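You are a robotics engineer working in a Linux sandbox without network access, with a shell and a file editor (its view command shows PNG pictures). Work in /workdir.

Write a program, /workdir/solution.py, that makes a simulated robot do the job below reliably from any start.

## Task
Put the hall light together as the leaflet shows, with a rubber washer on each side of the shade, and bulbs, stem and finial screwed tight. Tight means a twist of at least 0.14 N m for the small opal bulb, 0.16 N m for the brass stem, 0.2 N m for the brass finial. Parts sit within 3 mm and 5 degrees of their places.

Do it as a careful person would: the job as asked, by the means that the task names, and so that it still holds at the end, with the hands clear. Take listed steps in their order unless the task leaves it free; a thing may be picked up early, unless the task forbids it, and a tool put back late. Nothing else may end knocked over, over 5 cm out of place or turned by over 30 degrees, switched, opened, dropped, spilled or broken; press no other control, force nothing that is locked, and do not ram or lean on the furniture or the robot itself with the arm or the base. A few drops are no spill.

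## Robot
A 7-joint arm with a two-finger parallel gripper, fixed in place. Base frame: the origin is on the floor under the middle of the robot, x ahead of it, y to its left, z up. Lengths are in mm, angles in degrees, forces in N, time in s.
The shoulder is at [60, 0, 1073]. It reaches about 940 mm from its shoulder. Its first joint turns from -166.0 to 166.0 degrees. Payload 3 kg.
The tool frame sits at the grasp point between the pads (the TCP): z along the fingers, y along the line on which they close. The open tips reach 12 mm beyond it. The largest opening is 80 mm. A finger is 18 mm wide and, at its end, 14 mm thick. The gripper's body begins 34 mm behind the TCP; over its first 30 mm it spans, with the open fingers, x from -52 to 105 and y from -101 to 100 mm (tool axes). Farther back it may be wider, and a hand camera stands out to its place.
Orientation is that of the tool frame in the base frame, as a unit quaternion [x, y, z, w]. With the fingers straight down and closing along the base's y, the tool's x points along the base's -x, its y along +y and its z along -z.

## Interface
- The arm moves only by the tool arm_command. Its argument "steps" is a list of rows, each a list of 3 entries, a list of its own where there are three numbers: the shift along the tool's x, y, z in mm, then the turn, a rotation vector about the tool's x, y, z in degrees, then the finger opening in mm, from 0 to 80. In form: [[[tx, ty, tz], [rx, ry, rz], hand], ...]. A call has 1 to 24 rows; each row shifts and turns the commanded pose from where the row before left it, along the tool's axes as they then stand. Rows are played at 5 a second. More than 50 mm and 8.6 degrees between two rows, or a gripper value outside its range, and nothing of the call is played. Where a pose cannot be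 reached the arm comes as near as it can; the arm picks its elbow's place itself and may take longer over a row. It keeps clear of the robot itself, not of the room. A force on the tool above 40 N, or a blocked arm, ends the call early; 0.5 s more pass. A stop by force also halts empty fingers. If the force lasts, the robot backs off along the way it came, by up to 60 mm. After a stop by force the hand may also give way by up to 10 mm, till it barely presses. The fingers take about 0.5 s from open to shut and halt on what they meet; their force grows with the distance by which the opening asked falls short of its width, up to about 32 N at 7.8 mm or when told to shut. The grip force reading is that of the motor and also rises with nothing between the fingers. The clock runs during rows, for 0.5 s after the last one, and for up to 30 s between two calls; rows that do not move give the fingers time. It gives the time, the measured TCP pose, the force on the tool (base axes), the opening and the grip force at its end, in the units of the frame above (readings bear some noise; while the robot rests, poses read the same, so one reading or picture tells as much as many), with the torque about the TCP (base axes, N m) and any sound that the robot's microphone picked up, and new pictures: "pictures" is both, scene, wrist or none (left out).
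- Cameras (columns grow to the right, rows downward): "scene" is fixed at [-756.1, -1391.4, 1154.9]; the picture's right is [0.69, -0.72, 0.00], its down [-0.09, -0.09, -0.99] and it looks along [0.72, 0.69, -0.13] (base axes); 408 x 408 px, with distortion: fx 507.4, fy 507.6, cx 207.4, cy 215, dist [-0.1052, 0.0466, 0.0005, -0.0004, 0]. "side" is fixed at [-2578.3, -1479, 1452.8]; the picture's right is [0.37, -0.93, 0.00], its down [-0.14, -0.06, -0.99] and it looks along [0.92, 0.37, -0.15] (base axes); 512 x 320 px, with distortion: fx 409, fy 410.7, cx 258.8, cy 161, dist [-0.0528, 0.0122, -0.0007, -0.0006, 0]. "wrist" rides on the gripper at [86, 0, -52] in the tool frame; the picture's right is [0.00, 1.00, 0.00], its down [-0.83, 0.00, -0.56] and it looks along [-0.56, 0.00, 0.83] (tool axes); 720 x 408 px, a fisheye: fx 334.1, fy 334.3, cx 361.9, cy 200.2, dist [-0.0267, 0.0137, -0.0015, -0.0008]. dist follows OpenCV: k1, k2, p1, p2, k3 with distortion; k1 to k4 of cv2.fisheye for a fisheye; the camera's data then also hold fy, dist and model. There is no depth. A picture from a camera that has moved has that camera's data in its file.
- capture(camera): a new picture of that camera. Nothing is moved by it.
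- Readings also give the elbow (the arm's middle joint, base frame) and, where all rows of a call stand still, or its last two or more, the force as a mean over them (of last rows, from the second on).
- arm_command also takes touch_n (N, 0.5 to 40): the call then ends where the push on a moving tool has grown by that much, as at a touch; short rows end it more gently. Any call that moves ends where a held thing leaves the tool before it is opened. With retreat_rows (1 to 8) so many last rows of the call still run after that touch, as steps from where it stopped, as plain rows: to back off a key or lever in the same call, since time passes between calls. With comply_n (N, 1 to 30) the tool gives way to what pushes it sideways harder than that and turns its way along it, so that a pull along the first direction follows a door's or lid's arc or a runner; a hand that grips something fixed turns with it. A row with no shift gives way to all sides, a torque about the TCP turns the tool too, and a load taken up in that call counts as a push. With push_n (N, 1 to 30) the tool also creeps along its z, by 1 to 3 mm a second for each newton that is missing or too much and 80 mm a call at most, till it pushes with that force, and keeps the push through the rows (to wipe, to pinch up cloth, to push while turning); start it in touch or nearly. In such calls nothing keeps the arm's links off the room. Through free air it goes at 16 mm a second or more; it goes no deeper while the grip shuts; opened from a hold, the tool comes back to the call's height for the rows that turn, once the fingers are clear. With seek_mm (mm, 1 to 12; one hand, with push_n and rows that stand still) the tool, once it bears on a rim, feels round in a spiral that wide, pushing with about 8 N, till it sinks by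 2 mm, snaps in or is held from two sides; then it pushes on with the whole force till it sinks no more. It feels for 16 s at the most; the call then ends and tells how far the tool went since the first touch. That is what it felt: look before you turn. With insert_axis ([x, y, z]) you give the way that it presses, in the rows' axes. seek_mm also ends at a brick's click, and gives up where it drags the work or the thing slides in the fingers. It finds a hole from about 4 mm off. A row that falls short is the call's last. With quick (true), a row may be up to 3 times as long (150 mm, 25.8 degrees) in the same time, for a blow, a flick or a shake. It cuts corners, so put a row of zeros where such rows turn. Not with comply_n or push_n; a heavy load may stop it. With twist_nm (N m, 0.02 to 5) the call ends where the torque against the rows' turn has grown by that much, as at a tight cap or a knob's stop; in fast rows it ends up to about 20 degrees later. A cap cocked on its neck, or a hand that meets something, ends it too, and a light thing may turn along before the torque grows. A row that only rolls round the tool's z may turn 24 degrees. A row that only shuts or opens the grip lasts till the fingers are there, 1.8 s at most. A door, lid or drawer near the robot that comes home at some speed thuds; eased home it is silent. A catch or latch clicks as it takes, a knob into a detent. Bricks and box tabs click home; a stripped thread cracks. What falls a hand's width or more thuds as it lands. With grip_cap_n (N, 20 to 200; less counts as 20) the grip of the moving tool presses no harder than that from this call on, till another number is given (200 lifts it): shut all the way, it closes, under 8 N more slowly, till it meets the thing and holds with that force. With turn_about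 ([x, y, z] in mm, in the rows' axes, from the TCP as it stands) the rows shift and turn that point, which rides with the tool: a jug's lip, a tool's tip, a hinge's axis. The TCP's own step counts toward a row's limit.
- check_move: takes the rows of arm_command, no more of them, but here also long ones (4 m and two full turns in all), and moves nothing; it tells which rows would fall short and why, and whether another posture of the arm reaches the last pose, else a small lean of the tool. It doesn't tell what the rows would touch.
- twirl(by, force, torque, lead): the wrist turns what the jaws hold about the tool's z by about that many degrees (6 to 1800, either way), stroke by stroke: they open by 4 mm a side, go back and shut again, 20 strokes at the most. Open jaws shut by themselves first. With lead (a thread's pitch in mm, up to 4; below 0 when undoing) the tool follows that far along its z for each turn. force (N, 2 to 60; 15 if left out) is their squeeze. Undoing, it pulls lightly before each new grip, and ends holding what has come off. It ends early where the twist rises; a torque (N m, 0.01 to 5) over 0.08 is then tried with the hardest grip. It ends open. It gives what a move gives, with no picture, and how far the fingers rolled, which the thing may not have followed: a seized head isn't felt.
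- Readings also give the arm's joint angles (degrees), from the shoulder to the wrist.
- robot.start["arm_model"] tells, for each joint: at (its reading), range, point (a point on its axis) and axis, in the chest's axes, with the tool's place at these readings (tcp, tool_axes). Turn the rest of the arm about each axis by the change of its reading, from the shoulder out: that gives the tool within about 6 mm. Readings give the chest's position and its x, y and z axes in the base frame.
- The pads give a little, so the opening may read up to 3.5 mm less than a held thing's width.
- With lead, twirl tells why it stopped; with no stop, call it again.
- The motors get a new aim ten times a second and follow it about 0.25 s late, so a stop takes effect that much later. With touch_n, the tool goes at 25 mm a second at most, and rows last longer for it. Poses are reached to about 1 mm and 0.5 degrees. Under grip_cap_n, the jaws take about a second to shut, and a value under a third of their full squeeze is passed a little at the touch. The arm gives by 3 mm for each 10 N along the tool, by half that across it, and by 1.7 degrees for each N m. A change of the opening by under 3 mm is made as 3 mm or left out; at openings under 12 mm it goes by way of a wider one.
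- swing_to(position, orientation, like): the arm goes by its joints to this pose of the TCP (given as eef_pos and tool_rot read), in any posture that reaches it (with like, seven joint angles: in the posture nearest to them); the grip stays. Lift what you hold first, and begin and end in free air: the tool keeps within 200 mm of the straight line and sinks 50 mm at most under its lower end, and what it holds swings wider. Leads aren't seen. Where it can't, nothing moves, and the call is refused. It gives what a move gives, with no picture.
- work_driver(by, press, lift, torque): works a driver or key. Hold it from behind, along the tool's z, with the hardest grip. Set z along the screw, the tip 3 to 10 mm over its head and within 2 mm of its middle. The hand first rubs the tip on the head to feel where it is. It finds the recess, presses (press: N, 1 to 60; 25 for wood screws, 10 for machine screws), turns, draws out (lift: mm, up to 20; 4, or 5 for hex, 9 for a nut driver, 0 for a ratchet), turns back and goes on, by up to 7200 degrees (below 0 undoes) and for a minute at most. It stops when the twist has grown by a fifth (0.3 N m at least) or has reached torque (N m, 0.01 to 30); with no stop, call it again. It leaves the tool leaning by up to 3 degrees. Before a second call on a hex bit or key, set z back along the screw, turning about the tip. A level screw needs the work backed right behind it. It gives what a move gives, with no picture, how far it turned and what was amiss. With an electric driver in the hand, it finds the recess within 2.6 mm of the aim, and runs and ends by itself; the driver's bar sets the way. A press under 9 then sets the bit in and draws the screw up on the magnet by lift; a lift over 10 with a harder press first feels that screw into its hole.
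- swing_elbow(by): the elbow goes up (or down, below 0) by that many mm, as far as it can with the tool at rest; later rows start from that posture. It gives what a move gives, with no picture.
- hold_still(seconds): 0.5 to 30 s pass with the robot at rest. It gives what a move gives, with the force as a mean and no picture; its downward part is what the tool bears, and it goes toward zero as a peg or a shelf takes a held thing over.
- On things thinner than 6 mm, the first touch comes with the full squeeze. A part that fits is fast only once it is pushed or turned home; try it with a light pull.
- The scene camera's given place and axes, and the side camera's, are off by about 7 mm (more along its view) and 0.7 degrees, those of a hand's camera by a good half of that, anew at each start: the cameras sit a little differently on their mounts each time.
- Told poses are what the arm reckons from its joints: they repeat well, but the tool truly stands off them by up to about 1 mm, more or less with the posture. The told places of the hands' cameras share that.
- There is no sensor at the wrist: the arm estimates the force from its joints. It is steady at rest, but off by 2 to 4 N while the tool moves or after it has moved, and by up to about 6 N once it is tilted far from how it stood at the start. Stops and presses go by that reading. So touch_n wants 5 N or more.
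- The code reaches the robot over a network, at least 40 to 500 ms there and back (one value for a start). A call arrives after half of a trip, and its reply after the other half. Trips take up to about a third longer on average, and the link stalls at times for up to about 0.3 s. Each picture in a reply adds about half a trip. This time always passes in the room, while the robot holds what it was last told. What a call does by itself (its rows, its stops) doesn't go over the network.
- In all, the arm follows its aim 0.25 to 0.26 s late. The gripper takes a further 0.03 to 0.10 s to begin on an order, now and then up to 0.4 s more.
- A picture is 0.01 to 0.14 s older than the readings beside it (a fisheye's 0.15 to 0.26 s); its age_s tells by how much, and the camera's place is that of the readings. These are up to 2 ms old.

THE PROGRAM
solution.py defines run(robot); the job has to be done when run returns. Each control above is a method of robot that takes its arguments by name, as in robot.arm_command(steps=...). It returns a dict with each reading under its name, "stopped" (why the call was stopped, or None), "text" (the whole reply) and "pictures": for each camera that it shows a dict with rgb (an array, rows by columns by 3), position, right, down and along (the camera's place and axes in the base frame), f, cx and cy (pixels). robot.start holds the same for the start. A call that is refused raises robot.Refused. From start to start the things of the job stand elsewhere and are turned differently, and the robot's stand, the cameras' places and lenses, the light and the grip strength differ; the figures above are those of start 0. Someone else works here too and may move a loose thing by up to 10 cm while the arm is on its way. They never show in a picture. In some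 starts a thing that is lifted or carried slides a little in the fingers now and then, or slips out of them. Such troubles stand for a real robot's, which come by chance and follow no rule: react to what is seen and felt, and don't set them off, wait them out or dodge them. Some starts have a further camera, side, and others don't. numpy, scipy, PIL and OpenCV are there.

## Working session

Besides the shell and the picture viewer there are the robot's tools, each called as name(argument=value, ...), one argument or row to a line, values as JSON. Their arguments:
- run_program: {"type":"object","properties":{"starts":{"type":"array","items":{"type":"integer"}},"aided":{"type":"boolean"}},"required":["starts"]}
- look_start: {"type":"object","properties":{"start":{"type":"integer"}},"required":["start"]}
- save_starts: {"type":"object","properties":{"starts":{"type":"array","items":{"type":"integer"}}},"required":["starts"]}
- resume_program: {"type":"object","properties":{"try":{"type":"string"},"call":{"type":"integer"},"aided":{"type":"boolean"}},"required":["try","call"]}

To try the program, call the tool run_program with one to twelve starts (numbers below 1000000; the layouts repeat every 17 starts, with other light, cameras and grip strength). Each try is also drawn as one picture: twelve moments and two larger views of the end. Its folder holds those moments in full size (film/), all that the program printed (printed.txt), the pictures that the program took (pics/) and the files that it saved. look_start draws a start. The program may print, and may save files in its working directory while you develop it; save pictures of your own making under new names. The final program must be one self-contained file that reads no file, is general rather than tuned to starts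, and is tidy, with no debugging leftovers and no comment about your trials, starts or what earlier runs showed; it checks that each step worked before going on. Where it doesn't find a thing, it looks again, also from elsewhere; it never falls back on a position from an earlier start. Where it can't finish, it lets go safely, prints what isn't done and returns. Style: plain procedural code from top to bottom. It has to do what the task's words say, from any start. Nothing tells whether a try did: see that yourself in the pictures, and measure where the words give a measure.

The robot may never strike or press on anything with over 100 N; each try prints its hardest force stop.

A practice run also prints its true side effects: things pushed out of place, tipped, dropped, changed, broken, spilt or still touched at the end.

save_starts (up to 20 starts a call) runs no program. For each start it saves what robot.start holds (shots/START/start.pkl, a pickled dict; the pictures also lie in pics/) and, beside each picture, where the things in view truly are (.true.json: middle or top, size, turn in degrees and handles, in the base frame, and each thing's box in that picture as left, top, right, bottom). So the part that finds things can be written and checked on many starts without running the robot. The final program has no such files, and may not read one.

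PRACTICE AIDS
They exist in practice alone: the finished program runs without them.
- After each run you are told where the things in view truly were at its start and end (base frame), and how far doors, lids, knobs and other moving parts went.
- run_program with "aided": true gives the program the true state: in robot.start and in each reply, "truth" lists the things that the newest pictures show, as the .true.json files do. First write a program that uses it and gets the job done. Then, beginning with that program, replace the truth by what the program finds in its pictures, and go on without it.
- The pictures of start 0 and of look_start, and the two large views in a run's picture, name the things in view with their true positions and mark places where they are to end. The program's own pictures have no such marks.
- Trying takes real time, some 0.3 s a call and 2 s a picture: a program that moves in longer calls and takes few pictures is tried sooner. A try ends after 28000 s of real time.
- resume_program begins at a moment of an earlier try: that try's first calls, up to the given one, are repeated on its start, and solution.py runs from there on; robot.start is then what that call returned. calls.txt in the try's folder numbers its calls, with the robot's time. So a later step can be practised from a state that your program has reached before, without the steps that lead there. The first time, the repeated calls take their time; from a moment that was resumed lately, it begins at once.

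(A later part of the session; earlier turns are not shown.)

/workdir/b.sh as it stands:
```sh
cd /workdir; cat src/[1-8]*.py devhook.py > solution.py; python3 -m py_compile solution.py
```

```bash
cd /workdir && cat src/70_work.py; sh b.sh
```

```text
# ---------------------------------------------------------------- taking a part

FURTHER_STATIONS = ((-150, 330, 60), (-120, 0, -30), (-200, -330, -30), (60, 250, 150), (30, -150, 150))


def survey(needed):
    """Find all the parts that are still loose, looking from further places if the needed kind is missing."""
    map_obstacles()
    views = overview()
    for last in (False, True):
        job.loose = []
        prepare(views, [("pan", (job.pan, UP))] + fitted_parts())
        for kind in GRIPS:
            wanted = sum(step["kind"] == kind for step in STEPS[len(job.fitted):])
            least = 0.12 if last and kind == needed else 0.25
            job.loose += [(kind, pose) for pose in find_parts(kind, views, wanted, None, least)] if wanted else []
        if last or any(kind == needed for kind, _ in job.loose):
            break
        views += overview(FURTHER_STATIONS)


def close_views(target):
    raise_elbow()
    job.hand = 80.0
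    return [look_from(pose) for pose in plan_views(target, 2)]


def levelled(kind, pose):
    """A part that looks nearly upright stands upright, and on the floor if it is that low."""
    if angle_between(pose[1], UP) > 1.7 * PARTS[kind]["wobble"]:
        return pose
    foot = middle_of(kind, pose) - PARTS[kind]["middle"] * UP
    floor = floor_under(foot)
    return np.append(foot[:2], floor if -5 < foot[2] - floor < 3 else foot[2]), UP


def locate(kind):
    """Take a loose part of this kind off the list and look at it from near by: its pose and the pictures."""
    for again in (False, True):
        if again:
            survey(kind)
        places = [middle_of(*thing) for thing in job.loose]
        failures = [sum(np.linalg.norm(tcp - place) < 60 for tcp, _ in job.failed) for place in places]
        for thing in [job.loose[i] for i in np.argsort(failures, kind="stable") if job.loose[i][0] == kind]:
            map_obstacles()
            views = close_views(middle_of(*thing))
            job.loose = [other for other in job.loose if other is not thing]
            prepare(views, fitted_parts() + job.loose)
            found = find_parts(kind, views, 1, thing[1])
            if found:
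                return levelled(kind, found[0]), views
            job.decoys.append(middle_of(*thing))
    raise RuntimeError(f"the {kind} is nowhere to be seen")


def lower(gap, force):
    """Move by the gap, first sideways, then gently down. Returns True at a touch."""
    tcp, rot = job.aim
    return not move((tcp + gap * [1, 1, 0], rot), (tcp + gap, rot), mm=3, touch_n=force)


def hand_now():
    return job.tcp, job.rot


def pick(step):
    """Take the step's part. Returns whether it can go to its place in that grip."""
    kind = step["kind"]
    pose, views = locate(kind)
    map_obstacles()
    job.failed.append((middle_of(kind, pose), np.zeros((3, 3))))
    hand, grip, fits = plan_grasp(step, pose)
    job.failed[-1] = hand
    map_obstacles([(kind, pose)])
    job.hand = grip["gape"]
    view = look_from((hand[0] + 45 * UP, hand[1]))
    prepare([view], [])
    closer, _ = fit_part(kind, pose, views + [view], lean=5, reaches=(5, 3, 2.5, 2))
    if evidence(kind, closer, [view]) < 0.25 or fit_part(kind, closer, [view], np.eye(3), 1, (3, 2))[1] < 0.25:
        raise RuntimeError(f"the {kind} is no longer where it was")
    closer = levelled(kind, closer)
    goal = hand[0] + closer[0] - pose[0] + grip["height"] * (closer[1] - pose[1])
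    lower(goal - job.tcp, 8)
    if job.tcp[2] > goal[2] + 3:
        raise RuntimeError(f"the hand met something on its way down to the {kind}")
    fingers(grip.get("shut", 0))
    if job.opening < max(grip["width"] - 5, job.hand + 0.5) or (grip["fits"] and job.opening > grip["width"] + 2):
        raise RuntimeError(f"the fingers did not close on the {kind} as they should")
    job.failed.pop()
    foot, axis = in_tool(hand_now(), closer)
    centre = (foot + grip["height"] * axis) * [1, 0, 1]
    axis = axis if grip["skew"] else unit(axis * [1, 0, 1])
    job.held = SimpleNamespace(kind=kind, grip=grip, local=(centre - grip["height"] * axis, axis), bias=0.0)
    map_obstacles()
    return fits


def holding():
    return job.held is not None and job.opening > job.hand + 0.5


def sight_held(view):
    """How far along its axis the picture shows the held part from where it is thought to be, and its axis.

    One picture doesn't tell distance, so the part is taken to slide along its axis, and to tip only if its foot shows.
    """
    kind, height, (foot, axis) = job.held.kind, job.held.grip["height"], in_room(hand_now(), job.held.local)
    shows = sample(view["clear"], project(view, foot[None]))[0] > 0.9 and not hidden(view, foot[None], kind)[0]
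    slack = frame(axis, job.rot[:, 1]) * [0.1, 0.15, 3]
    lean = 15 if kind in ("washer", "disc") else 3 if shows else 0.3
    near, far = (fit_part(kind, (foot, axis), [view], slack, lean, reaches, 0.4, height)
                 for reaches in ((5, 3, 2, 2), (24, 16, 10, 6, 4, 2, 2)))
    seen, quality = far if far[1] > near[1] + 0.05 else near
    if quality < 0.35:
        return job.held.bias, job.held.local[1]
    return (seen[0] + height * seen[1] - foot) @ axis - height, seen[1] @ job.rot


def follow_held(view):
    """Allow for how far the held part has slid or tipped in the fingers."""
    held = job.held
    if not holding() or job.opening < held.grip["width"] - 8:
        raise RuntimeError(f"the {held.kind} has slipped in the fingers")
    (foot, axis), (slide, seen) = held.local, sight_held(view)
    if abs(slide - held.bias) > 1.5:
        foot = foot + (slide - held.bias) * axis
    tip = angle_between(axis, seen)
    if tip > PARTS[held.kind]["wobble"]:
        foot, axis = foot + held.grip["height"] * (axis - seen), seen
    held.local = foot, axis
    if tip > 12:
        raise RuntimeError(f"the {held.kind} has tipped in the fingers")


def let_go():
    gape = max(job.held.grip["gape"], job.opening + 8) if job.held else job.opening + 8
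    job.held = None
    fingers(gape)
    shift(45 * UP, mm=15)


def lay_down():
    """Put the held part on a free spot of the board."""
    kind = job.held.kind
    map_obstacles()
    tcp, rot = plan_laying(kind, job.held.local, job.held.grip["gape"])
    travel((tcp + 35 * UP, rot))
    lower(tcp - 4 * UP - job.tcp, 6)
    pose = in_room(hand_now(), job.held.local)
    if pose[1][2] > 0.6:
        pose = np.append(pose[0][:2], job.board[2]), UP
    let_go()
    job.loose.insert(0, (kind, pose))


def fetch(step):
    """Get the step's part into the hand, laying it down for a better grip where that is needed."""
    for _ in range(3):
        if pick(step):
            return
        lay_down()
    raise RuntimeError(f"no grip on the {step['kind']} is good for fitting it")


# ---------------------------------------------------------------- fitting a part

# Offsets to try, along and across the pads, until a part sinks into place: a honeycomb from its middle outward.
OFFSETS = [(0, 0, 0)] + sorted([(1.7 * (i + j / 2), 1.5 * j, 0) for i in range(-4, 5) for j in range(-2, 3)],
                               key=lambda offset: np.hypot(offset[0], 1.5 * offset[1]))[:25]


def seat(step):
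    """Bring the held part over its place, lower it until it stands there, and let it go."""
    held, mouth, stand = job.held, step["mouth"], step["stand"]
    hole = SHADE_HOLE if held.kind == "shade" else 0

    def gap_to(height):
        foot, axis = in_room(hand_now(), held.local)
        return placed(step, height + hole)[0] - foot - hole * axis

    def back_off():
        shift((max(gap_to(mouth)[2], 0) + 6) * UP, mm=5, rest=2)
        return look()

    rot, _ = plan_seating(step, held.local, held.grip["gape"])
    for height in step["looks"]:
        view = look_from((placed(step, height)[0] - rot @ held.local[0], rot))
        follow_held(view)
    if not track_pan([view], len(job.fitted), 1.5):
        raise RuntimeError("the pan is no longer where it was")
    pads = frame(UP, np.cross(rot[:, 1], UP))
    if held.kind == "finial":
        # It sinks by little only, so first feel, beside its hole, how deep it sits in the fingers.
        if lower(gap_to(mouth - 6) + 6 * pads[:, 1], 6):
            held.local = held.local[0] + gap_to(mouth)[2] * held.local[1], held.local[1]
        held.bias, _ = sight_held(back_off())
    for offset in OFFSETS @ pads.T:
        axis = job.rot @ held.local[1]
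        if angle_between(axis, UP) > 2:
            move((job.aim[0], turn_onto(axis, UP) @ job.aim[1]), degrees=2, touch_n=8)
        touched = lower(gap_to(mouth + 3) + offset, 6) or lower(gap_to(stand - 6) + offset, 6)
        if touched and holding() and -gap_to(stand)[2] < min((mouth - stand - 1) / 2, 9):
            job.turned = 0.0
            return let_go()
        follow_held(back_off())
    raise RuntimeError(f"the {step['name']} does not go into its place")


def seen_at(step, views, height):
    """The height of the step's part if the pictures show it over its seat, else None."""
    kind, expected = step["kind"], placed(step, height)
    pose, quality = fit_part(kind, expected, views, np.diag([2, 2, 6]), 3, (14, 9, 6, 4, 2, 2), 0.4)
    aside = np.linalg.norm((middle_of(kind, pose) - middle_of(kind, expected))[:2])
    if aside < 8 and quality * evidence(kind, pose, views) > PARTS[kind]["likeness"]:
        return pose[0][2] - job.pan[2]
    return None


def inspect(step):
    """Look at the step's place from two sides. Returns the height of its part there, or None."""
    for again in (False, True):
        if again:
            find_pan_again()
        map_obstacles([(step["kind"], placed(step, step["mouth"]))])
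        views = close_views(middle_of(step["kind"], placed(step, step["seat"][2])))
        height = seen_at(step, views, step["seat"][2])
        if height is not None:
            for view in views:
                view["things"].append((step["kind"], placed(step, height)))
        if track_pan(views, len(job.fitted) + (height is not None), 10):
            return height
    raise RuntimeError("the pan can't be made out")


def twirl(by, torque, lead):
    """Turn what is between the fingers. Returns whether the torque was reached."""
    read(job.robot.twirl(by=by, force=15, torque=torque, lead=lead), stopped=True)
    job.hand = round(job.opening)
    job.turned += np.sign(by) * abs(job.reply["fingers rolled"])
    return "torque asked" in job.reply["text"]


def reach_over(step, height):
    """Hover over a standing part, ready to turn it. Returns the TCP's place for that and a picture."""
    kind, tcp = step["kind"], placed(step, height + step["thread"][2])[0]
    rolls = np.arange(0, 151, 15)
    hands = [(tcp, upright(tcp, roll)) for roll in rolls]
    map_obstacles()
    rot = hands[np.argmin(awkwardness(hands, GRIPS[kind][0]["gape"]) + abs(rolls - 90) / 60)][1]
    map_obstacles([(kind, placed(step, height))])
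    job.hand = GRIPS[kind][0]["gape"] + 6
    return tcp, look_from((tcp + 50 * UP, rot))


def screw(step):
    """Take the standing part from above and turn it until it is tight."""
    pitch, torque, _ = step["thread"]
    needed = (step["stand"] - step["seat"][2]) / pitch * 360
    height = np.interp(job.turned, [0, needed], [step["stand"], step["seat"][2]])
    tcp, view = reach_over(step, height)
    if seen_at(step, [view], height) is None:
        if inspect(step) is None:
            raise RuntimeError(f"the {step['name']} did not stay in its place")
        tcp, _ = reach_over(step, height)
    lower(tcp - job.tcp, 8)
    if job.tcp[2] > tcp[2] + 3:
        raise RuntimeError(f"the hand met something on its way down to the {step['name']}")
    for _ in range(6):
        tight = twirl(np.clip(1.35 * needed - job.turned, 360, 1080), torque + 0.14, pitch)
        if tight or job.turned > 1.5 * needed:
            break
    if tight and job.turned < 0.65 * needed:
        twirl(-job.turned - 120, torque + 0.5, -pitch)
        job.turned = 0.0
        raise RuntimeError(f"the {step['name']} ran tight too early")
    # The fingers may slip round a tight part before the full torque is reached.
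    if not (tight or twirl(360, 1.2 * torque, pitch)):
        raise RuntimeError(f"the {step['name']} turns without getting tight")
    shift(60 * UP, mm=15)


def recover():
    """After a mishap, empty the hand and get it clear."""
    if holding():
        lay_down()
    else:
        let_go()


def fit_step(step):
    """Do one step of the leaflet, with several tries."""
    for attempt in range(ATTEMPTS):
        try:
            if attempt:
                recover()
            if not attempt or inspect(step) is None:
                if attempt:
                    survey(step["kind"])
                fetch(step)
                seat(step)
            if step["thread"]:
                screw(step)
            if inspect(step) is None and not step["thread"]:
                raise RuntimeError(f"the {step['name']} does not sit in its place")
            return
        except (RuntimeError, job.robot.Refused) as trouble:
            print(f"{step['name']}: {trouble}")
    raise RuntimeError(f"the {step['name']} could not be fitted")


def run(robot):
    job.robot = robot
    read(robot.start)
    try:
        find_pan()
        survey(STEPS[0]["kind"])
        for step in STEPS:
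            fit_step(step)
            job.fitted.append(step)
            print(f"{step['name']}: done")
    except (RuntimeError, robot.Refused) as trouble:
        print(f"Stopped: {trouble}. Not done: {', '.join(step['name'] for step in STEPS[len(job.fitted):])}.")
        try:
            recover()
        except (RuntimeError, robot.Refused):
            lower(-300 * UP, 6)
            let_go()
    shift(60 * UP)
```

run_program(
  starts=[200,201,208,209,211,212,213,214,215,216,217,218],
)

```text
start 200: the program ran to its end; ended at 943 s after 241 calls; force stops 0; side effects: none; picture: runs/030_start200/film.png
truly, at the start (base frame, mm): rubber shade washer middle [610.0, 460.0, 762.0], turned -90.0 degrees; stepped glass shade middle [661.0, -76.0, 811.0], turned 29.0 degrees; rubber shade washer middle [610.0, 530.0, 762.0], turned -90.0 degrees; brass trim disc middle [710.0, 545.0, 765.0], turned -90.0 degrees; small opal bulb middle [446.0, 381.0, 770.0], turned -163.0 degrees; small opal bulb middle [533.0, 603.0, 772.0], turned 153.0 degrees; brass stem middle [688.0, 477.0, 764.0], turned -81.0 degrees; brass finial middle [499.0, 514.0, 768.0], turned -128.0 degrees
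truly, at the end (base frame, mm): rubber shade washer middle [640.0, 267.0, 872.0], turned -19.0 degrees; stepped glass shade middle [639.0, 267.0, 819.0], turned 28.0 degrees; rubber shade washer middle [639.0, 267.0, 880.0], turned 30.0 degrees; brass trim disc middle [640.0, 267.0, 887.0], turned 67.0 degrees; small opal bulb middle [640.0, 223.0, 804.0], turned -41.0 degrees; small opal bulb middle [640.0, 313.0, 804.0], turned -90.0 degrees; brass stem middle [640.0, 268.0, 833.0], turned -55.0 degrees; brass finial middle [640.0, 268.0, 909.0], turned 152.0 degrees; hall light pan middle [640.0, 268.0, 769.0], turned -90.0 degrees; hall light board middle [610.0, 270.0, 763.0], turned -90.0 degrees; hall light leaflet middle [928.0, 354.0, 873.0], turned -86.0 degrees
truly, parts that move: white move-in carton left bottom flap turns from 90 (shut) to 0 (open) degrees: 0 at the start, 0 to 0 on the way, 0 at the end; white move-in carton left wall turns from 90 (shut) to 0 (open) degrees: 2 at the start, 2 to 2 on the way, 2 at the end; white move-in carton front top flap turns from 90 (shut) to 0 (open) degrees: 0 at the start, 0 to 0 on the way, 0 at the end; white move-in carton left top flap turns from 90 (shut) to 0 (open) degrees: 0 at the start, 0 to 0 on the way, 0 at the end
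#240 finial: done

start 201: the program ran to its end; ended at 934 s after 240 calls; force stops 0; side effects: none; picture: runs/030_start201/film.png
truly, at the start (base frame, mm): rubber shade washer middle [651.0, -71.0, 762.0], turned -135.0 degrees; stepped glass shade middle [301.0, -450.0, 811.0], turned 81.0 degrees; rubber shade washer middle [700.0, -21.0, 762.0], turned -135.0 degrees; brass trim disc middle [781.0, -81.0, 765.0], turned -135.0 degrees; small opal bulb middle [500.0, -4.0, 772.0], turned -31.0 degrees; small opal bulb middle [640.0, 60.0, 792.0], turned -135.0 degrees; brass stem middle [459.0, -36.0, 758.0], turned 67.0 degrees; brass finial middle [819.0, 81.0, 768.0], turned -38.0 degrees; hall light pan middle [537.0, -226.0, 769.0], turned -135.0 degrees; hall light board middle [516.0, -205.0, 763.0], turned -135.0 degrees
truly, at the end (base frame, mm): rubber shade washer middle [537.0, -228.0, 872.0], turned -136.0 degrees; stepped glass shade middle [536.0, -228.0, 819.0], turned 81.0 degrees; rubber shade washer middle [537.0, -228.0, 880.0], turned -114.0 degrees; brass trim disc middle [537.0, -228.0, 887.0], turned -68.0 degrees; small opal bulb middle [505.0, -259.0, 804.0], turned -108.0 degrees; small opal bulb middle [569.0, -196.0, 804.0], turned -133.0 degrees; brass finial middle [537.0, -227.0, 909.0], turned -43.0 degrees; hall light pan middle [537.0, -227.0, 769.0], turned -135.0 degrees; hall light board middle [516.0, -205.0, 763.0], turned -135.0 degrees; hall light leaflet middle [777.0, -415.0, 873.0], turned -130.0 degrees
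truly, parts that move: white move-in carton left wall turns from 90 (shut) to 0 (open) degrees: 2 at the start, 2 to 2 on the way, 2 at the end; white move-in carton front top flap turns from 90 (shut) to 0 (open) degrees: 0 at the start, 0 to 0 on the way, 0 at the end; white move-in carton left top flap turns from 90 (shut) to 0 (open) degrees: 0 at the start, 0 to 0 on the way, 0 at the end
#239 finial: done

start 208: the program ran to its end; ended at 1042 s after 328 calls; force stops 0; side effects: none; picture: runs/030_start208/film.png
truly, at the start (base frame, mm): rubber shade washer middle [510.0, 410.0, 762.0], turned -90.0 degrees; stepped glass shade middle [518.0, -67.0, 811.0], turned -56.0 degrees; rubber shade washer middle [510.0, 480.0, 762.0], turned -90.0 degrees; brass trim disc middle [610.0, 495.0, 765.0], turned -90.0 degrees; small opal bulb middle [370.0, 340.0, 772.0], turned 113.0 degrees; small opal bulb middle [478.0, 578.0, 772.0], turned 87.0 degrees; brass stem middle [441.0, 384.0, 764.0], turned 165.0 degrees; brass finial middle [564.0, 551.0, 768.0], turned -109.0 degrees; hall light pan middle [540.0, 220.0, 769.0], turned -90.0 degrees; hall light board middle [510.0, 220.0, 763.0], turned -90.0 degrees; hall light leaflet middle [828.0, 204.0, 873.0], turned -86.0 degrees
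truly, at the end (base frame, mm): stepped glass shade middle [540.0, 219.0, 819.0], turned -62.0 degrees; brass trim disc middle [540.0, 219.0, 887.0], turned -64.0 degrees; small opal bulb middle [540.0, 174.0, 804.0], turned -37.0 degrees; small opal bulb middle [541.0, 264.0, 804.0], turned 52.0 degrees; brass finial middle [541.0, 219.0, 909.0], turned -132.0 degrees; hall light pan middle [541.0, 219.0, 769.0], turned -91.0 degrees; hall light board middle [510.0, 220.0, 763.0], turned -90.0 degrees; hall light leaflet middle [828.0, 204.0, 873.0], turned -86.0 degrees
#327 finial: done

start 209: the program ran to its end; ended at 864 s after 224 calls; force stops 0; side effects: none; picture: runs/030_start209/film.png
truly, at the start (base frame, mm): rubber shade washer middle [510.0, 460.0, 762.0], turned -90.0 degrees; stepped glass shade middle [559.0, 19.0, 811.0], turned -112.0 degrees; rubber shade washer middle [510.0, 530.0, 762.0], turned -90.0 degrees; brass trim disc middle [610.0, 545.0, 765.0], turned -90.0 degrees; small opal bulb middle [343.0, 397.0, 770.0], turned -176.0 degrees; small opal bulb middle [550.0, 733.0, 759.0], turned -162.0 degrees; brass stem middle [353.0, 322.0, 761.0], turned -174.0 degrees; brass finial middle [503.0, 588.0, 768.0], turned -109.0 degrees; hall light pan middle [540.0, 270.0, 769.0], turned -90.0 degrees; hall light board middle [510.0, 270.0, 763.0], turned -90.0 degrees
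truly, at the end (base frame, mm): stepped glass shade middle [540.0, 270.0, 819.0], turned -113.0 degrees; brass trim disc middle [540.0, 269.0, 887.0], turned -68.0 degrees; small opal bulb middle [541.0, 225.0, 804.0], turned -25.0 degrees; brass stem middle [541.0, 270.0, 833.0], turned -44.0 degrees; brass finial middle [541.0, 270.0, 909.0], turned -112.0 degrees; hall light pan middle [541.0, 270.0, 769.0], turned -90.0 degrees; hall light board middle [510.0, 270.0, 763.0], turned -90.0 degrees; hall light leaflet middle [830.0, 210.0, 873.0], turned -80.0 degrees
truly, parts that move: white move-in carton left wall turns from 90 (shut) to 0 (open) degrees: 2 at the start, 2 to 2 on the way, 2 at the end; white move-in carton left top flap turns from 90 (shut) to 0 (open) degrees: 0 at the start, 0 to 0 on the way, 0 at the end; white move-in carton front top flap turns from 90 (shut) to 0 (open) degrees: 0 at the start, 0 to 0 on the way, 0 at the end
#223 finial: done

start 211: the program ran to its end; ended at 961 s after 270 calls; force stops 0; side effects: none; picture: runs/030_start211/film.png
truly, at the start (base frame, mm): rubber shade washer middle [248.0, 544.0, 765.0], turned -44.0 degrees; stepped glass shade middle [614.0, 156.0, 811.0], turned -135.0 degrees; rubber shade washer middle [198.0, 594.0, 762.0], turned -45.0 degrees; brass trim disc middle [258.0, 675.0, 765.0], turned -45.0 degrees; small opal bulb middle [128.0, 436.0, 772.0], turned 172.0 degrees; small opal bulb middle [162.0, 656.0, 772.0], turned 91.0 degrees; brass stem middle [308.0, 556.0, 767.0], turned -63.0 degrees; brass finial middle [100.0, 627.0, 768.0], turned 122.0 degrees; hall light board middle [382.0, 410.0, 763.0], turned -45.0 degrees; hall light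 pan middle [403.0, 431.0, 769.0], turned -45.0 degrees
truly, at the end (base frame, mm): stepped glass shade middle [404.0, 429.0, 819.0], turned -138.0 degrees; brass trim disc middle [404.0, 430.0, 887.0], turned -167.0 degrees; small opal bulb middle [436.0, 398.0, 804.0], turned -13.0 degrees; small opal bulb middle [373.0, 461.0, 804.0], turned 166.0 degrees; brass finial middle [404.0, 430.0, 908.0], turned 80.0 degrees; hall light pan middle [404.0, 430.0, 769.0], turned -45.0 degrees; hall light board middle [382.0, 410.0, 763.0], turned -45.0 degrees; hall light leaflet middle [621.0, 650.0, 873.0], turned -47.0 degrees
truly, parts that move: white move-in carton front bottom flap turns from 90 (shut) to 0 (open) degrees: 0 at the start, 0 to 0 on the way, 0 at the end; white move-in carton left bottom flap turns from 90 (shut) to 0 (open) degrees: 0 at the start, 0 to 0 on the way, 0 at the end; white move-in carton left wall turns from 90 (shut) to 0 (open) degrees: 2 at the start, 2 to 2 on the way, 2 at the end; white move-in carton front top flap turns from 90 (shut) to 0 (open) degrees: 0 at the start, 0 to 0 on the way, 0 at the end; white move-in carton left top flap turns from 90 (shut) to 0 (open) degrees: 0 at the start, 0 to 0 on the way, 0 at the end
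#36 left bulb: the arm was stopped on its way (stopped in row 8: the held thing left the tool; the commanded pose is now the measured one)
#269 finial: done

start 212: the program ran to its end; ended at 848 s after 210 calls; force stops 0; side effects: none; picture: runs/030_start212/film.png
truly, at the start (base frame, mm): rubber shade washer middle [510.0, 560.0, 762.0], turned -90.0 degrees; stepped glass shade middle [519.0, 52.0, 811.0], turned -81.0 degrees; rubber shade washer middle [510.0, 630.0, 762.0], turned -90.0 degrees; brass trim disc middle [610.0, 645.0, 765.0], turned -90.0 degrees; small opal bulb middle [410.0, 560.0, 792.0], turned -90.0 degrees; small opal bulb middle [406.0, 707.0, 773.0], turned 46.0 degrees; brass stem middle [575.0, 572.0, 764.0], turned 108.0 degrees; brass finial middle [467.0, 709.0, 768.0], turned -26.0 degrees; hall light board middle [510.0, 370.0, 763.0], turned -90.0 degrees; hall light pan middle [540.0, 370.0, 769.0], turned -90.0 degrees
truly, at the end (base frame, mm): rubber shade washer middle [539.0, 370.0, 872.0], turned -20.0 degrees; stepped glass shade middle [540.0, 370.0, 819.0], turned -77.0 degrees; rubber shade washer middle [540.0, 368.0, 880.0], turned 110.0 degrees; brass trim disc middle [539.0, 369.0, 887.0], turned 52.0 degrees; small opal bulb middle [540.0, 324.0, 804.0], turned -89.0 degrees; small opal bulb middle [539.0, 414.0, 804.0], turned 90.0 degrees; brass stem middle [540.0, 369.0, 833.0], turned 90.0 degrees; brass finial middle [540.0, 369.0, 909.0], turned -76.0 degrees; hall light pan middle [540.0, 369.0, 769.0], turned -90.0 degrees; hall light board middle [510.0, 370.0, 763.0], turned -90.0 degrees; hall light leaflet middle [824.0, 402.0, 873.0], turned -83.0 degrees
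truly, parts that move: white move-in carton front bottom flap turns from 90 (shut) to 0 (open) degrees: 0 at the start, 0 to 0 on the way, 0 at the end; white move-in carton left bottom flap turns from 90 (shut) to 0 (open) degrees: 0 at the start, 0 to 0 on the way, 0 at the end; white move-in carton left wall turns from 90 (shut) to 0 (open) degrees: 2 at the start, 2 to 2 on the way, 2 at the end; white move-in carton front top flap turns from 90 (shut) to 0 (open) degrees: 0 at the start, 0 to 0 on the way, 0 at the end; white move-in carton left top flap turns from 90 (shut) to 0 (open) degrees: 0 at the start, 0 to 0 on the way, 0 at the end
#209 finial: done

start 213: the program ran to its end; ended at 905 s after 213 calls; force stops 0; side effects: none; picture: runs/030_start213/film.png
truly, at the start (base frame, mm): rubber shade washer middle [610.0, 510.0, 762.0], turned -90.0 degrees; stepped glass shade middle [623.0, -35.0, 811.0], turned -78.0 degrees; rubber shade washer middle [610.0, 580.0, 762.0], turned -90.0 degrees; brass trim disc middle [710.0, 595.0, 765.0], turned -90.0 degrees; small opal bulb middle [469.0, 423.0, 772.0], turned -24.0 degrees; small opal bulb middle [474.0, 671.0, 772.0], turned 140.0 degrees; brass stem middle [555.0, 515.0, 764.0], turned -179.0 degrees; brass finial middle [549.0, 589.0, 768.0], turned -150.0 degrees
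truly, at the end (base frame, mm): stepped glass shade middle [638.0, 318.0, 819.0], turned -77.0 degrees; brass trim disc middle [639.0, 319.0, 887.0], turned 50.0 degrees; small opal bulb middle [639.0, 274.0, 804.0], turned -66.0 degrees; brass finial middle [639.0, 319.0, 909.0], turned -166.0 degrees; hall light pan middle [639.0, 319.0, 769.0], turned -90.0 degrees; hall light board middle [610.0, 320.0, 763.0], turned -90.0 degrees; hall light leaflet middle [947.0, 331.0, 873.0], turned -96.0 degrees
#212 finial: done

start 214: the program ran to its end; ended at 946 s after 358 calls; force stops 0; side effects: none; picture: runs/030_start214/film.png
truly, at the start (base frame, mm): rubber shade washer middle [510.0, 510.0, 762.0], turned -90.0 degrees; stepped glass shade middle [570.0, 40.0, 811.0], turned -109.0 degrees; rubber shade washer middle [510.0, 580.0, 762.0], turned -90.0 degrees; brass trim disc middle [610.0, 595.0, 765.0], turned -90.0 degrees; small opal bulb middle [383.0, 457.0, 773.0], turned 50.0 degrees; small opal bulb middle [413.0, 646.0, 772.0], turned -89.0 degrees; brass stem middle [371.0, 355.0, 763.0], turned -166.0 degrees; brass finial middle [593.0, 651.0, 768.0], turned -151.0 degrees
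truly, at the end (base frame, mm): rubber shade washer middle [510.0, 510.0, 762.0], turned -90.0 degrees; stepped glass shade middle [570.0, 40.0, 811.0], turned -109.0 degrees; rubber shade washer middle [510.0, 580.0, 762.0], turned -90.0 degrees; brass trim disc middle [610.0, 595.0, 765.0], turned -90.0 degrees; small opal bulb middle [602.0, 347.0, 777.0], turned 60.0 degrees; small opal bulb middle [540.0, 365.0, 804.0], turned 112.0 degrees; brass stem middle [371.0, 355.0, 763.0], turned -166.0 degrees; brass finial middle [593.0, 651.0, 768.0], turned -151.0 degrees; hall light leaflet middle [844.0, 358.0, 873.0], turned -97.0 degrees; hall light pan middle [540.0, 320.0, 769.0], turned -90.0 degrees; hall light board middle [510.0, 320.0, 763.0], turned -90.0 degrees; orange crew t-shirt middle [841.0, -162.0, 786.0], its own corners (two of the hem, then the upper outer ends) [[884.0, -63.0, 742.0], [865.0, -95.0, 741.0], [801.0, -65.0, 771.0], [815.0, -66.0, 744.0]], the middle of its top edge [820.0, -220.0, 819.0], 12% lying open
#101 left bulb: the bulb has slipped in the fingers
#173 right bulb: the bulb is nowhere to be seen
#233 right bulb: the bulb is nowhere to be seen
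#292 right bulb: the bulb is nowhere to be seen
#355 right bulb: the bulb is nowhere to be seen
#355 Stopped: the right bulb could not be fitted. Not done: right bulb, stem, lower washer, shade, upper washer, trim disc, finial.

start 215: the program ran to its end; ended at 844 s after 228 calls; force stops 0; side effects: none; picture: runs/030_start215/film.png
truly, at the start (base frame, mm): rubber shade washer middle [610.0, 510.0, 762.0], turned -90.0 degrees; stepped glass shade middle [676.0, 54.0, 811.0], turned -172.0 degrees; rubber shade washer middle [610.0, 580.0, 762.0], turned -90.0 degrees; brass trim disc middle [710.0, 595.0, 765.0], turned -90.0 degrees; small opal bulb middle [459.0, 465.0, 773.0], turned -98.0 degrees; small opal bulb middle [510.0, 595.0, 792.0], turned -90.0 degrees; brass stem middle [694.0, 478.0, 764.0], turned -66.0 degrees; brass finial middle [515.0, 664.0, 768.0], turned 124.0 degrees; hall light board middle [610.0, 320.0, 763.0], turned -90.0 degrees; hall light pan middle [640.0, 320.0, 769.0], turned -90.0 degrees
truly, at the end (base frame, mm): stepped glass shade middle [642.0, 319.0, 819.0], turned -172.0 degrees; brass trim disc middle [641.0, 320.0, 887.0], turned 51.0 degrees; small opal bulb middle [641.0, 365.0, 804.0], turned -49.0 degrees; small opal bulb middle [641.0, 275.0, 804.0], turned -88.0 degrees; brass stem middle [641.0, 320.0, 833.0], turned -40.0 degrees; brass finial middle [641.0, 320.0, 909.0], turned 88.0 degrees; hall light pan middle [641.0, 320.0, 769.0], turned -90.0 degrees; hall light board middle [610.0, 320.0, 763.0], turned -90.0 degrees; hall light leaflet middle [916.0, 285.0, 873.0], turned -89.0 degrees
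#227 finial: done

start 216: the program ran to its end; ended at 893 s after 228 calls; force stops 0; side effects: none; picture: runs/030_start216/film.png
truly, at the start (base frame, mm): rubber shade washer middle [510.0, 410.0, 762.0], turned -90.0 degrees; stepped glass shade middle [552.0, -93.0, 811.0], turned -29.0 degrees; rubber shade washer middle [510.0, 480.0, 762.0], turned -90.0 degrees; brass trim disc middle [610.0, 495.0, 765.0], turned -90.0 degrees; small opal bulb middle [376.0, 205.0, 772.0], turned 80.0 degrees; small opal bulb middle [567.0, 682.0, 760.0], turned 59.0 degrees; brass stem middle [357.0, 318.0, 761.0], turned 143.0 degrees; brass finial middle [406.0, 563.0, 768.0], turned -46.0 degrees; hall light pan middle [540.0, 220.0, 769.0], turned -90.0 degrees; hall light board middle [510.0, 220.0, 763.0], turned -90.0 degrees
truly, at the end (base frame, mm): stepped glass shade middle [538.0, 219.0, 819.0], turned -35.0 degrees; brass trim disc middle [539.0, 219.0, 887.0], turned 91.0 degrees; small opal bulb middle [540.0, 265.0, 804.0], turned 93.0 degrees; small opal bulb middle [539.0, 175.0, 804.0], turned 121.0 degrees; brass stem middle [539.0, 220.0, 833.0], turned -85.0 degrees; brass finial middle [539.0, 220.0, 909.0], turned -99.0 degrees; hall light pan middle [539.0, 220.0, 769.0], turned -91.0 degrees; hall light board middle [510.0, 220.0, 763.0], turned -90.0 degrees; hall light leaflet middle [841.0, 189.0, 873.0], turned -100.0 degrees
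#227 finial: done

start 217: the program ran to its end; ended at 924 s after 226 calls; force stops 0; side effects: none; picture: runs/030_start217/film.png
truly, at the start (base frame, mm): rubber shade washer middle [610.0, 460.0, 762.0], turned -90.0 degrees; stepped glass shade middle [661.0, -76.0, 811.0], turned 29.0 degrees; rubber shade washer middle [610.0, 530.0, 762.0], turned -90.0 degrees; brass trim disc middle [710.0, 545.0, 765.0], turned -90.0 degrees; small opal bulb middle [446.0, 381.0, 770.0], turned -163.0 degrees; small opal bulb middle [533.0, 603.0, 772.0], turned 153.0 degrees; brass stem middle [688.0, 477.0, 764.0], turned -81.0 degrees; brass finial middle [499.0, 514.0, 768.0], turned -128.0 degrees
truly, at the end (base frame, mm): stepped glass shade middle [641.0, 270.0, 819.0], turned 22.0 degrees; brass trim disc middle [639.0, 270.0, 887.0], turned 67.0 degrees; small opal bulb middle [639.0, 224.0, 804.0], turned -44.0 degrees; small opal bulb middle [640.0, 314.0, 804.0], turned -89.0 degrees; brass finial middle [640.0, 269.0, 909.0], turned 158.0 degrees; hall light pan middle [640.0, 269.0, 769.0], turned -90.0 degrees; hall light board middle [610.0, 270.0, 763.0], turned -90.0 degrees; hall light leaflet middle [928.0, 354.0, 873.0], turned -86.0 degrees
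#225 finial: done

start 218: the program ran to its end; ended at 867 s after 236 calls; force stops 0; side effects: none; picture: runs/030_start218/film.png
truly, at the start (base frame, mm): rubber shade washer middle [651.0, -71.0, 762.0], turned -135.0 degrees; stepped glass shade middle [301.0, -450.0, 811.0], turned 81.0 degrees; rubber shade washer middle [700.0, -21.0, 762.0], turned -135.0 degrees; brass trim disc middle [781.0, -81.0, 765.0], turned -135.0 degrees; small opal bulb middle [500.0, -4.0, 772.0], turned -31.0 degrees; small opal bulb middle [640.0, 60.0, 792.0], turned -135.0 degrees; brass stem middle [459.0, -36.0, 758.0], turned 67.0 degrees; brass finial middle [819.0, 81.0, 768.0], turned -38.0 degrees; hall light board middle [516.0, -205.0, 763.0], turned -135.0 degrees; hall light pan middle [537.0, -226.0, 769.0], turned -135.0 degrees
truly, at the end (base frame, mm): rubber shade washer middle [537.0, -227.0, 872.0], turned 165.0 degrees; stepped glass shade middle [537.0, -227.0, 819.0], turned 80.0 degrees; rubber shade washer middle [537.0, -227.0, 880.0], turned -5.0 degrees; brass trim disc middle [536.0, -227.0, 887.0], turned -67.0 degrees; small opal bulb middle [505.0, -258.0, 804.0], turned -109.0 degrees; small opal bulb middle [570.0, -196.0, 804.0], turned -135.0 degrees; brass stem middle [537.0, -227.0, 833.0], turned -15.0 degrees; brass finial middle [537.0, -227.0, 909.0], turned -46.0 degrees; hall light pan middle [537.0, -227.0, 769.0], turned -136.0 degrees; hall light board middle [516.0, -205.0, 763.0], turned -135.0 degrees; hall light leaflet middle [777.0, -415.0, 873.0], turned -130.0 degrees
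truly, parts that move: white move-in carton left wall turns from 90 (shut) to 0 (open) degrees: 2 at the start, 2 to 2 on the way, 2 at the end; white move-in carton front top flap turns from 90 (shut) to 0 (open) degrees: 0 at the start, 0 to 0 on the way, 0 at the end; white move-in carton left top flap turns from 90 (shut) to 0 (open) degrees: 0 at the start, 0 to 0 on the way, 0 at the end
#235 finial: done
```

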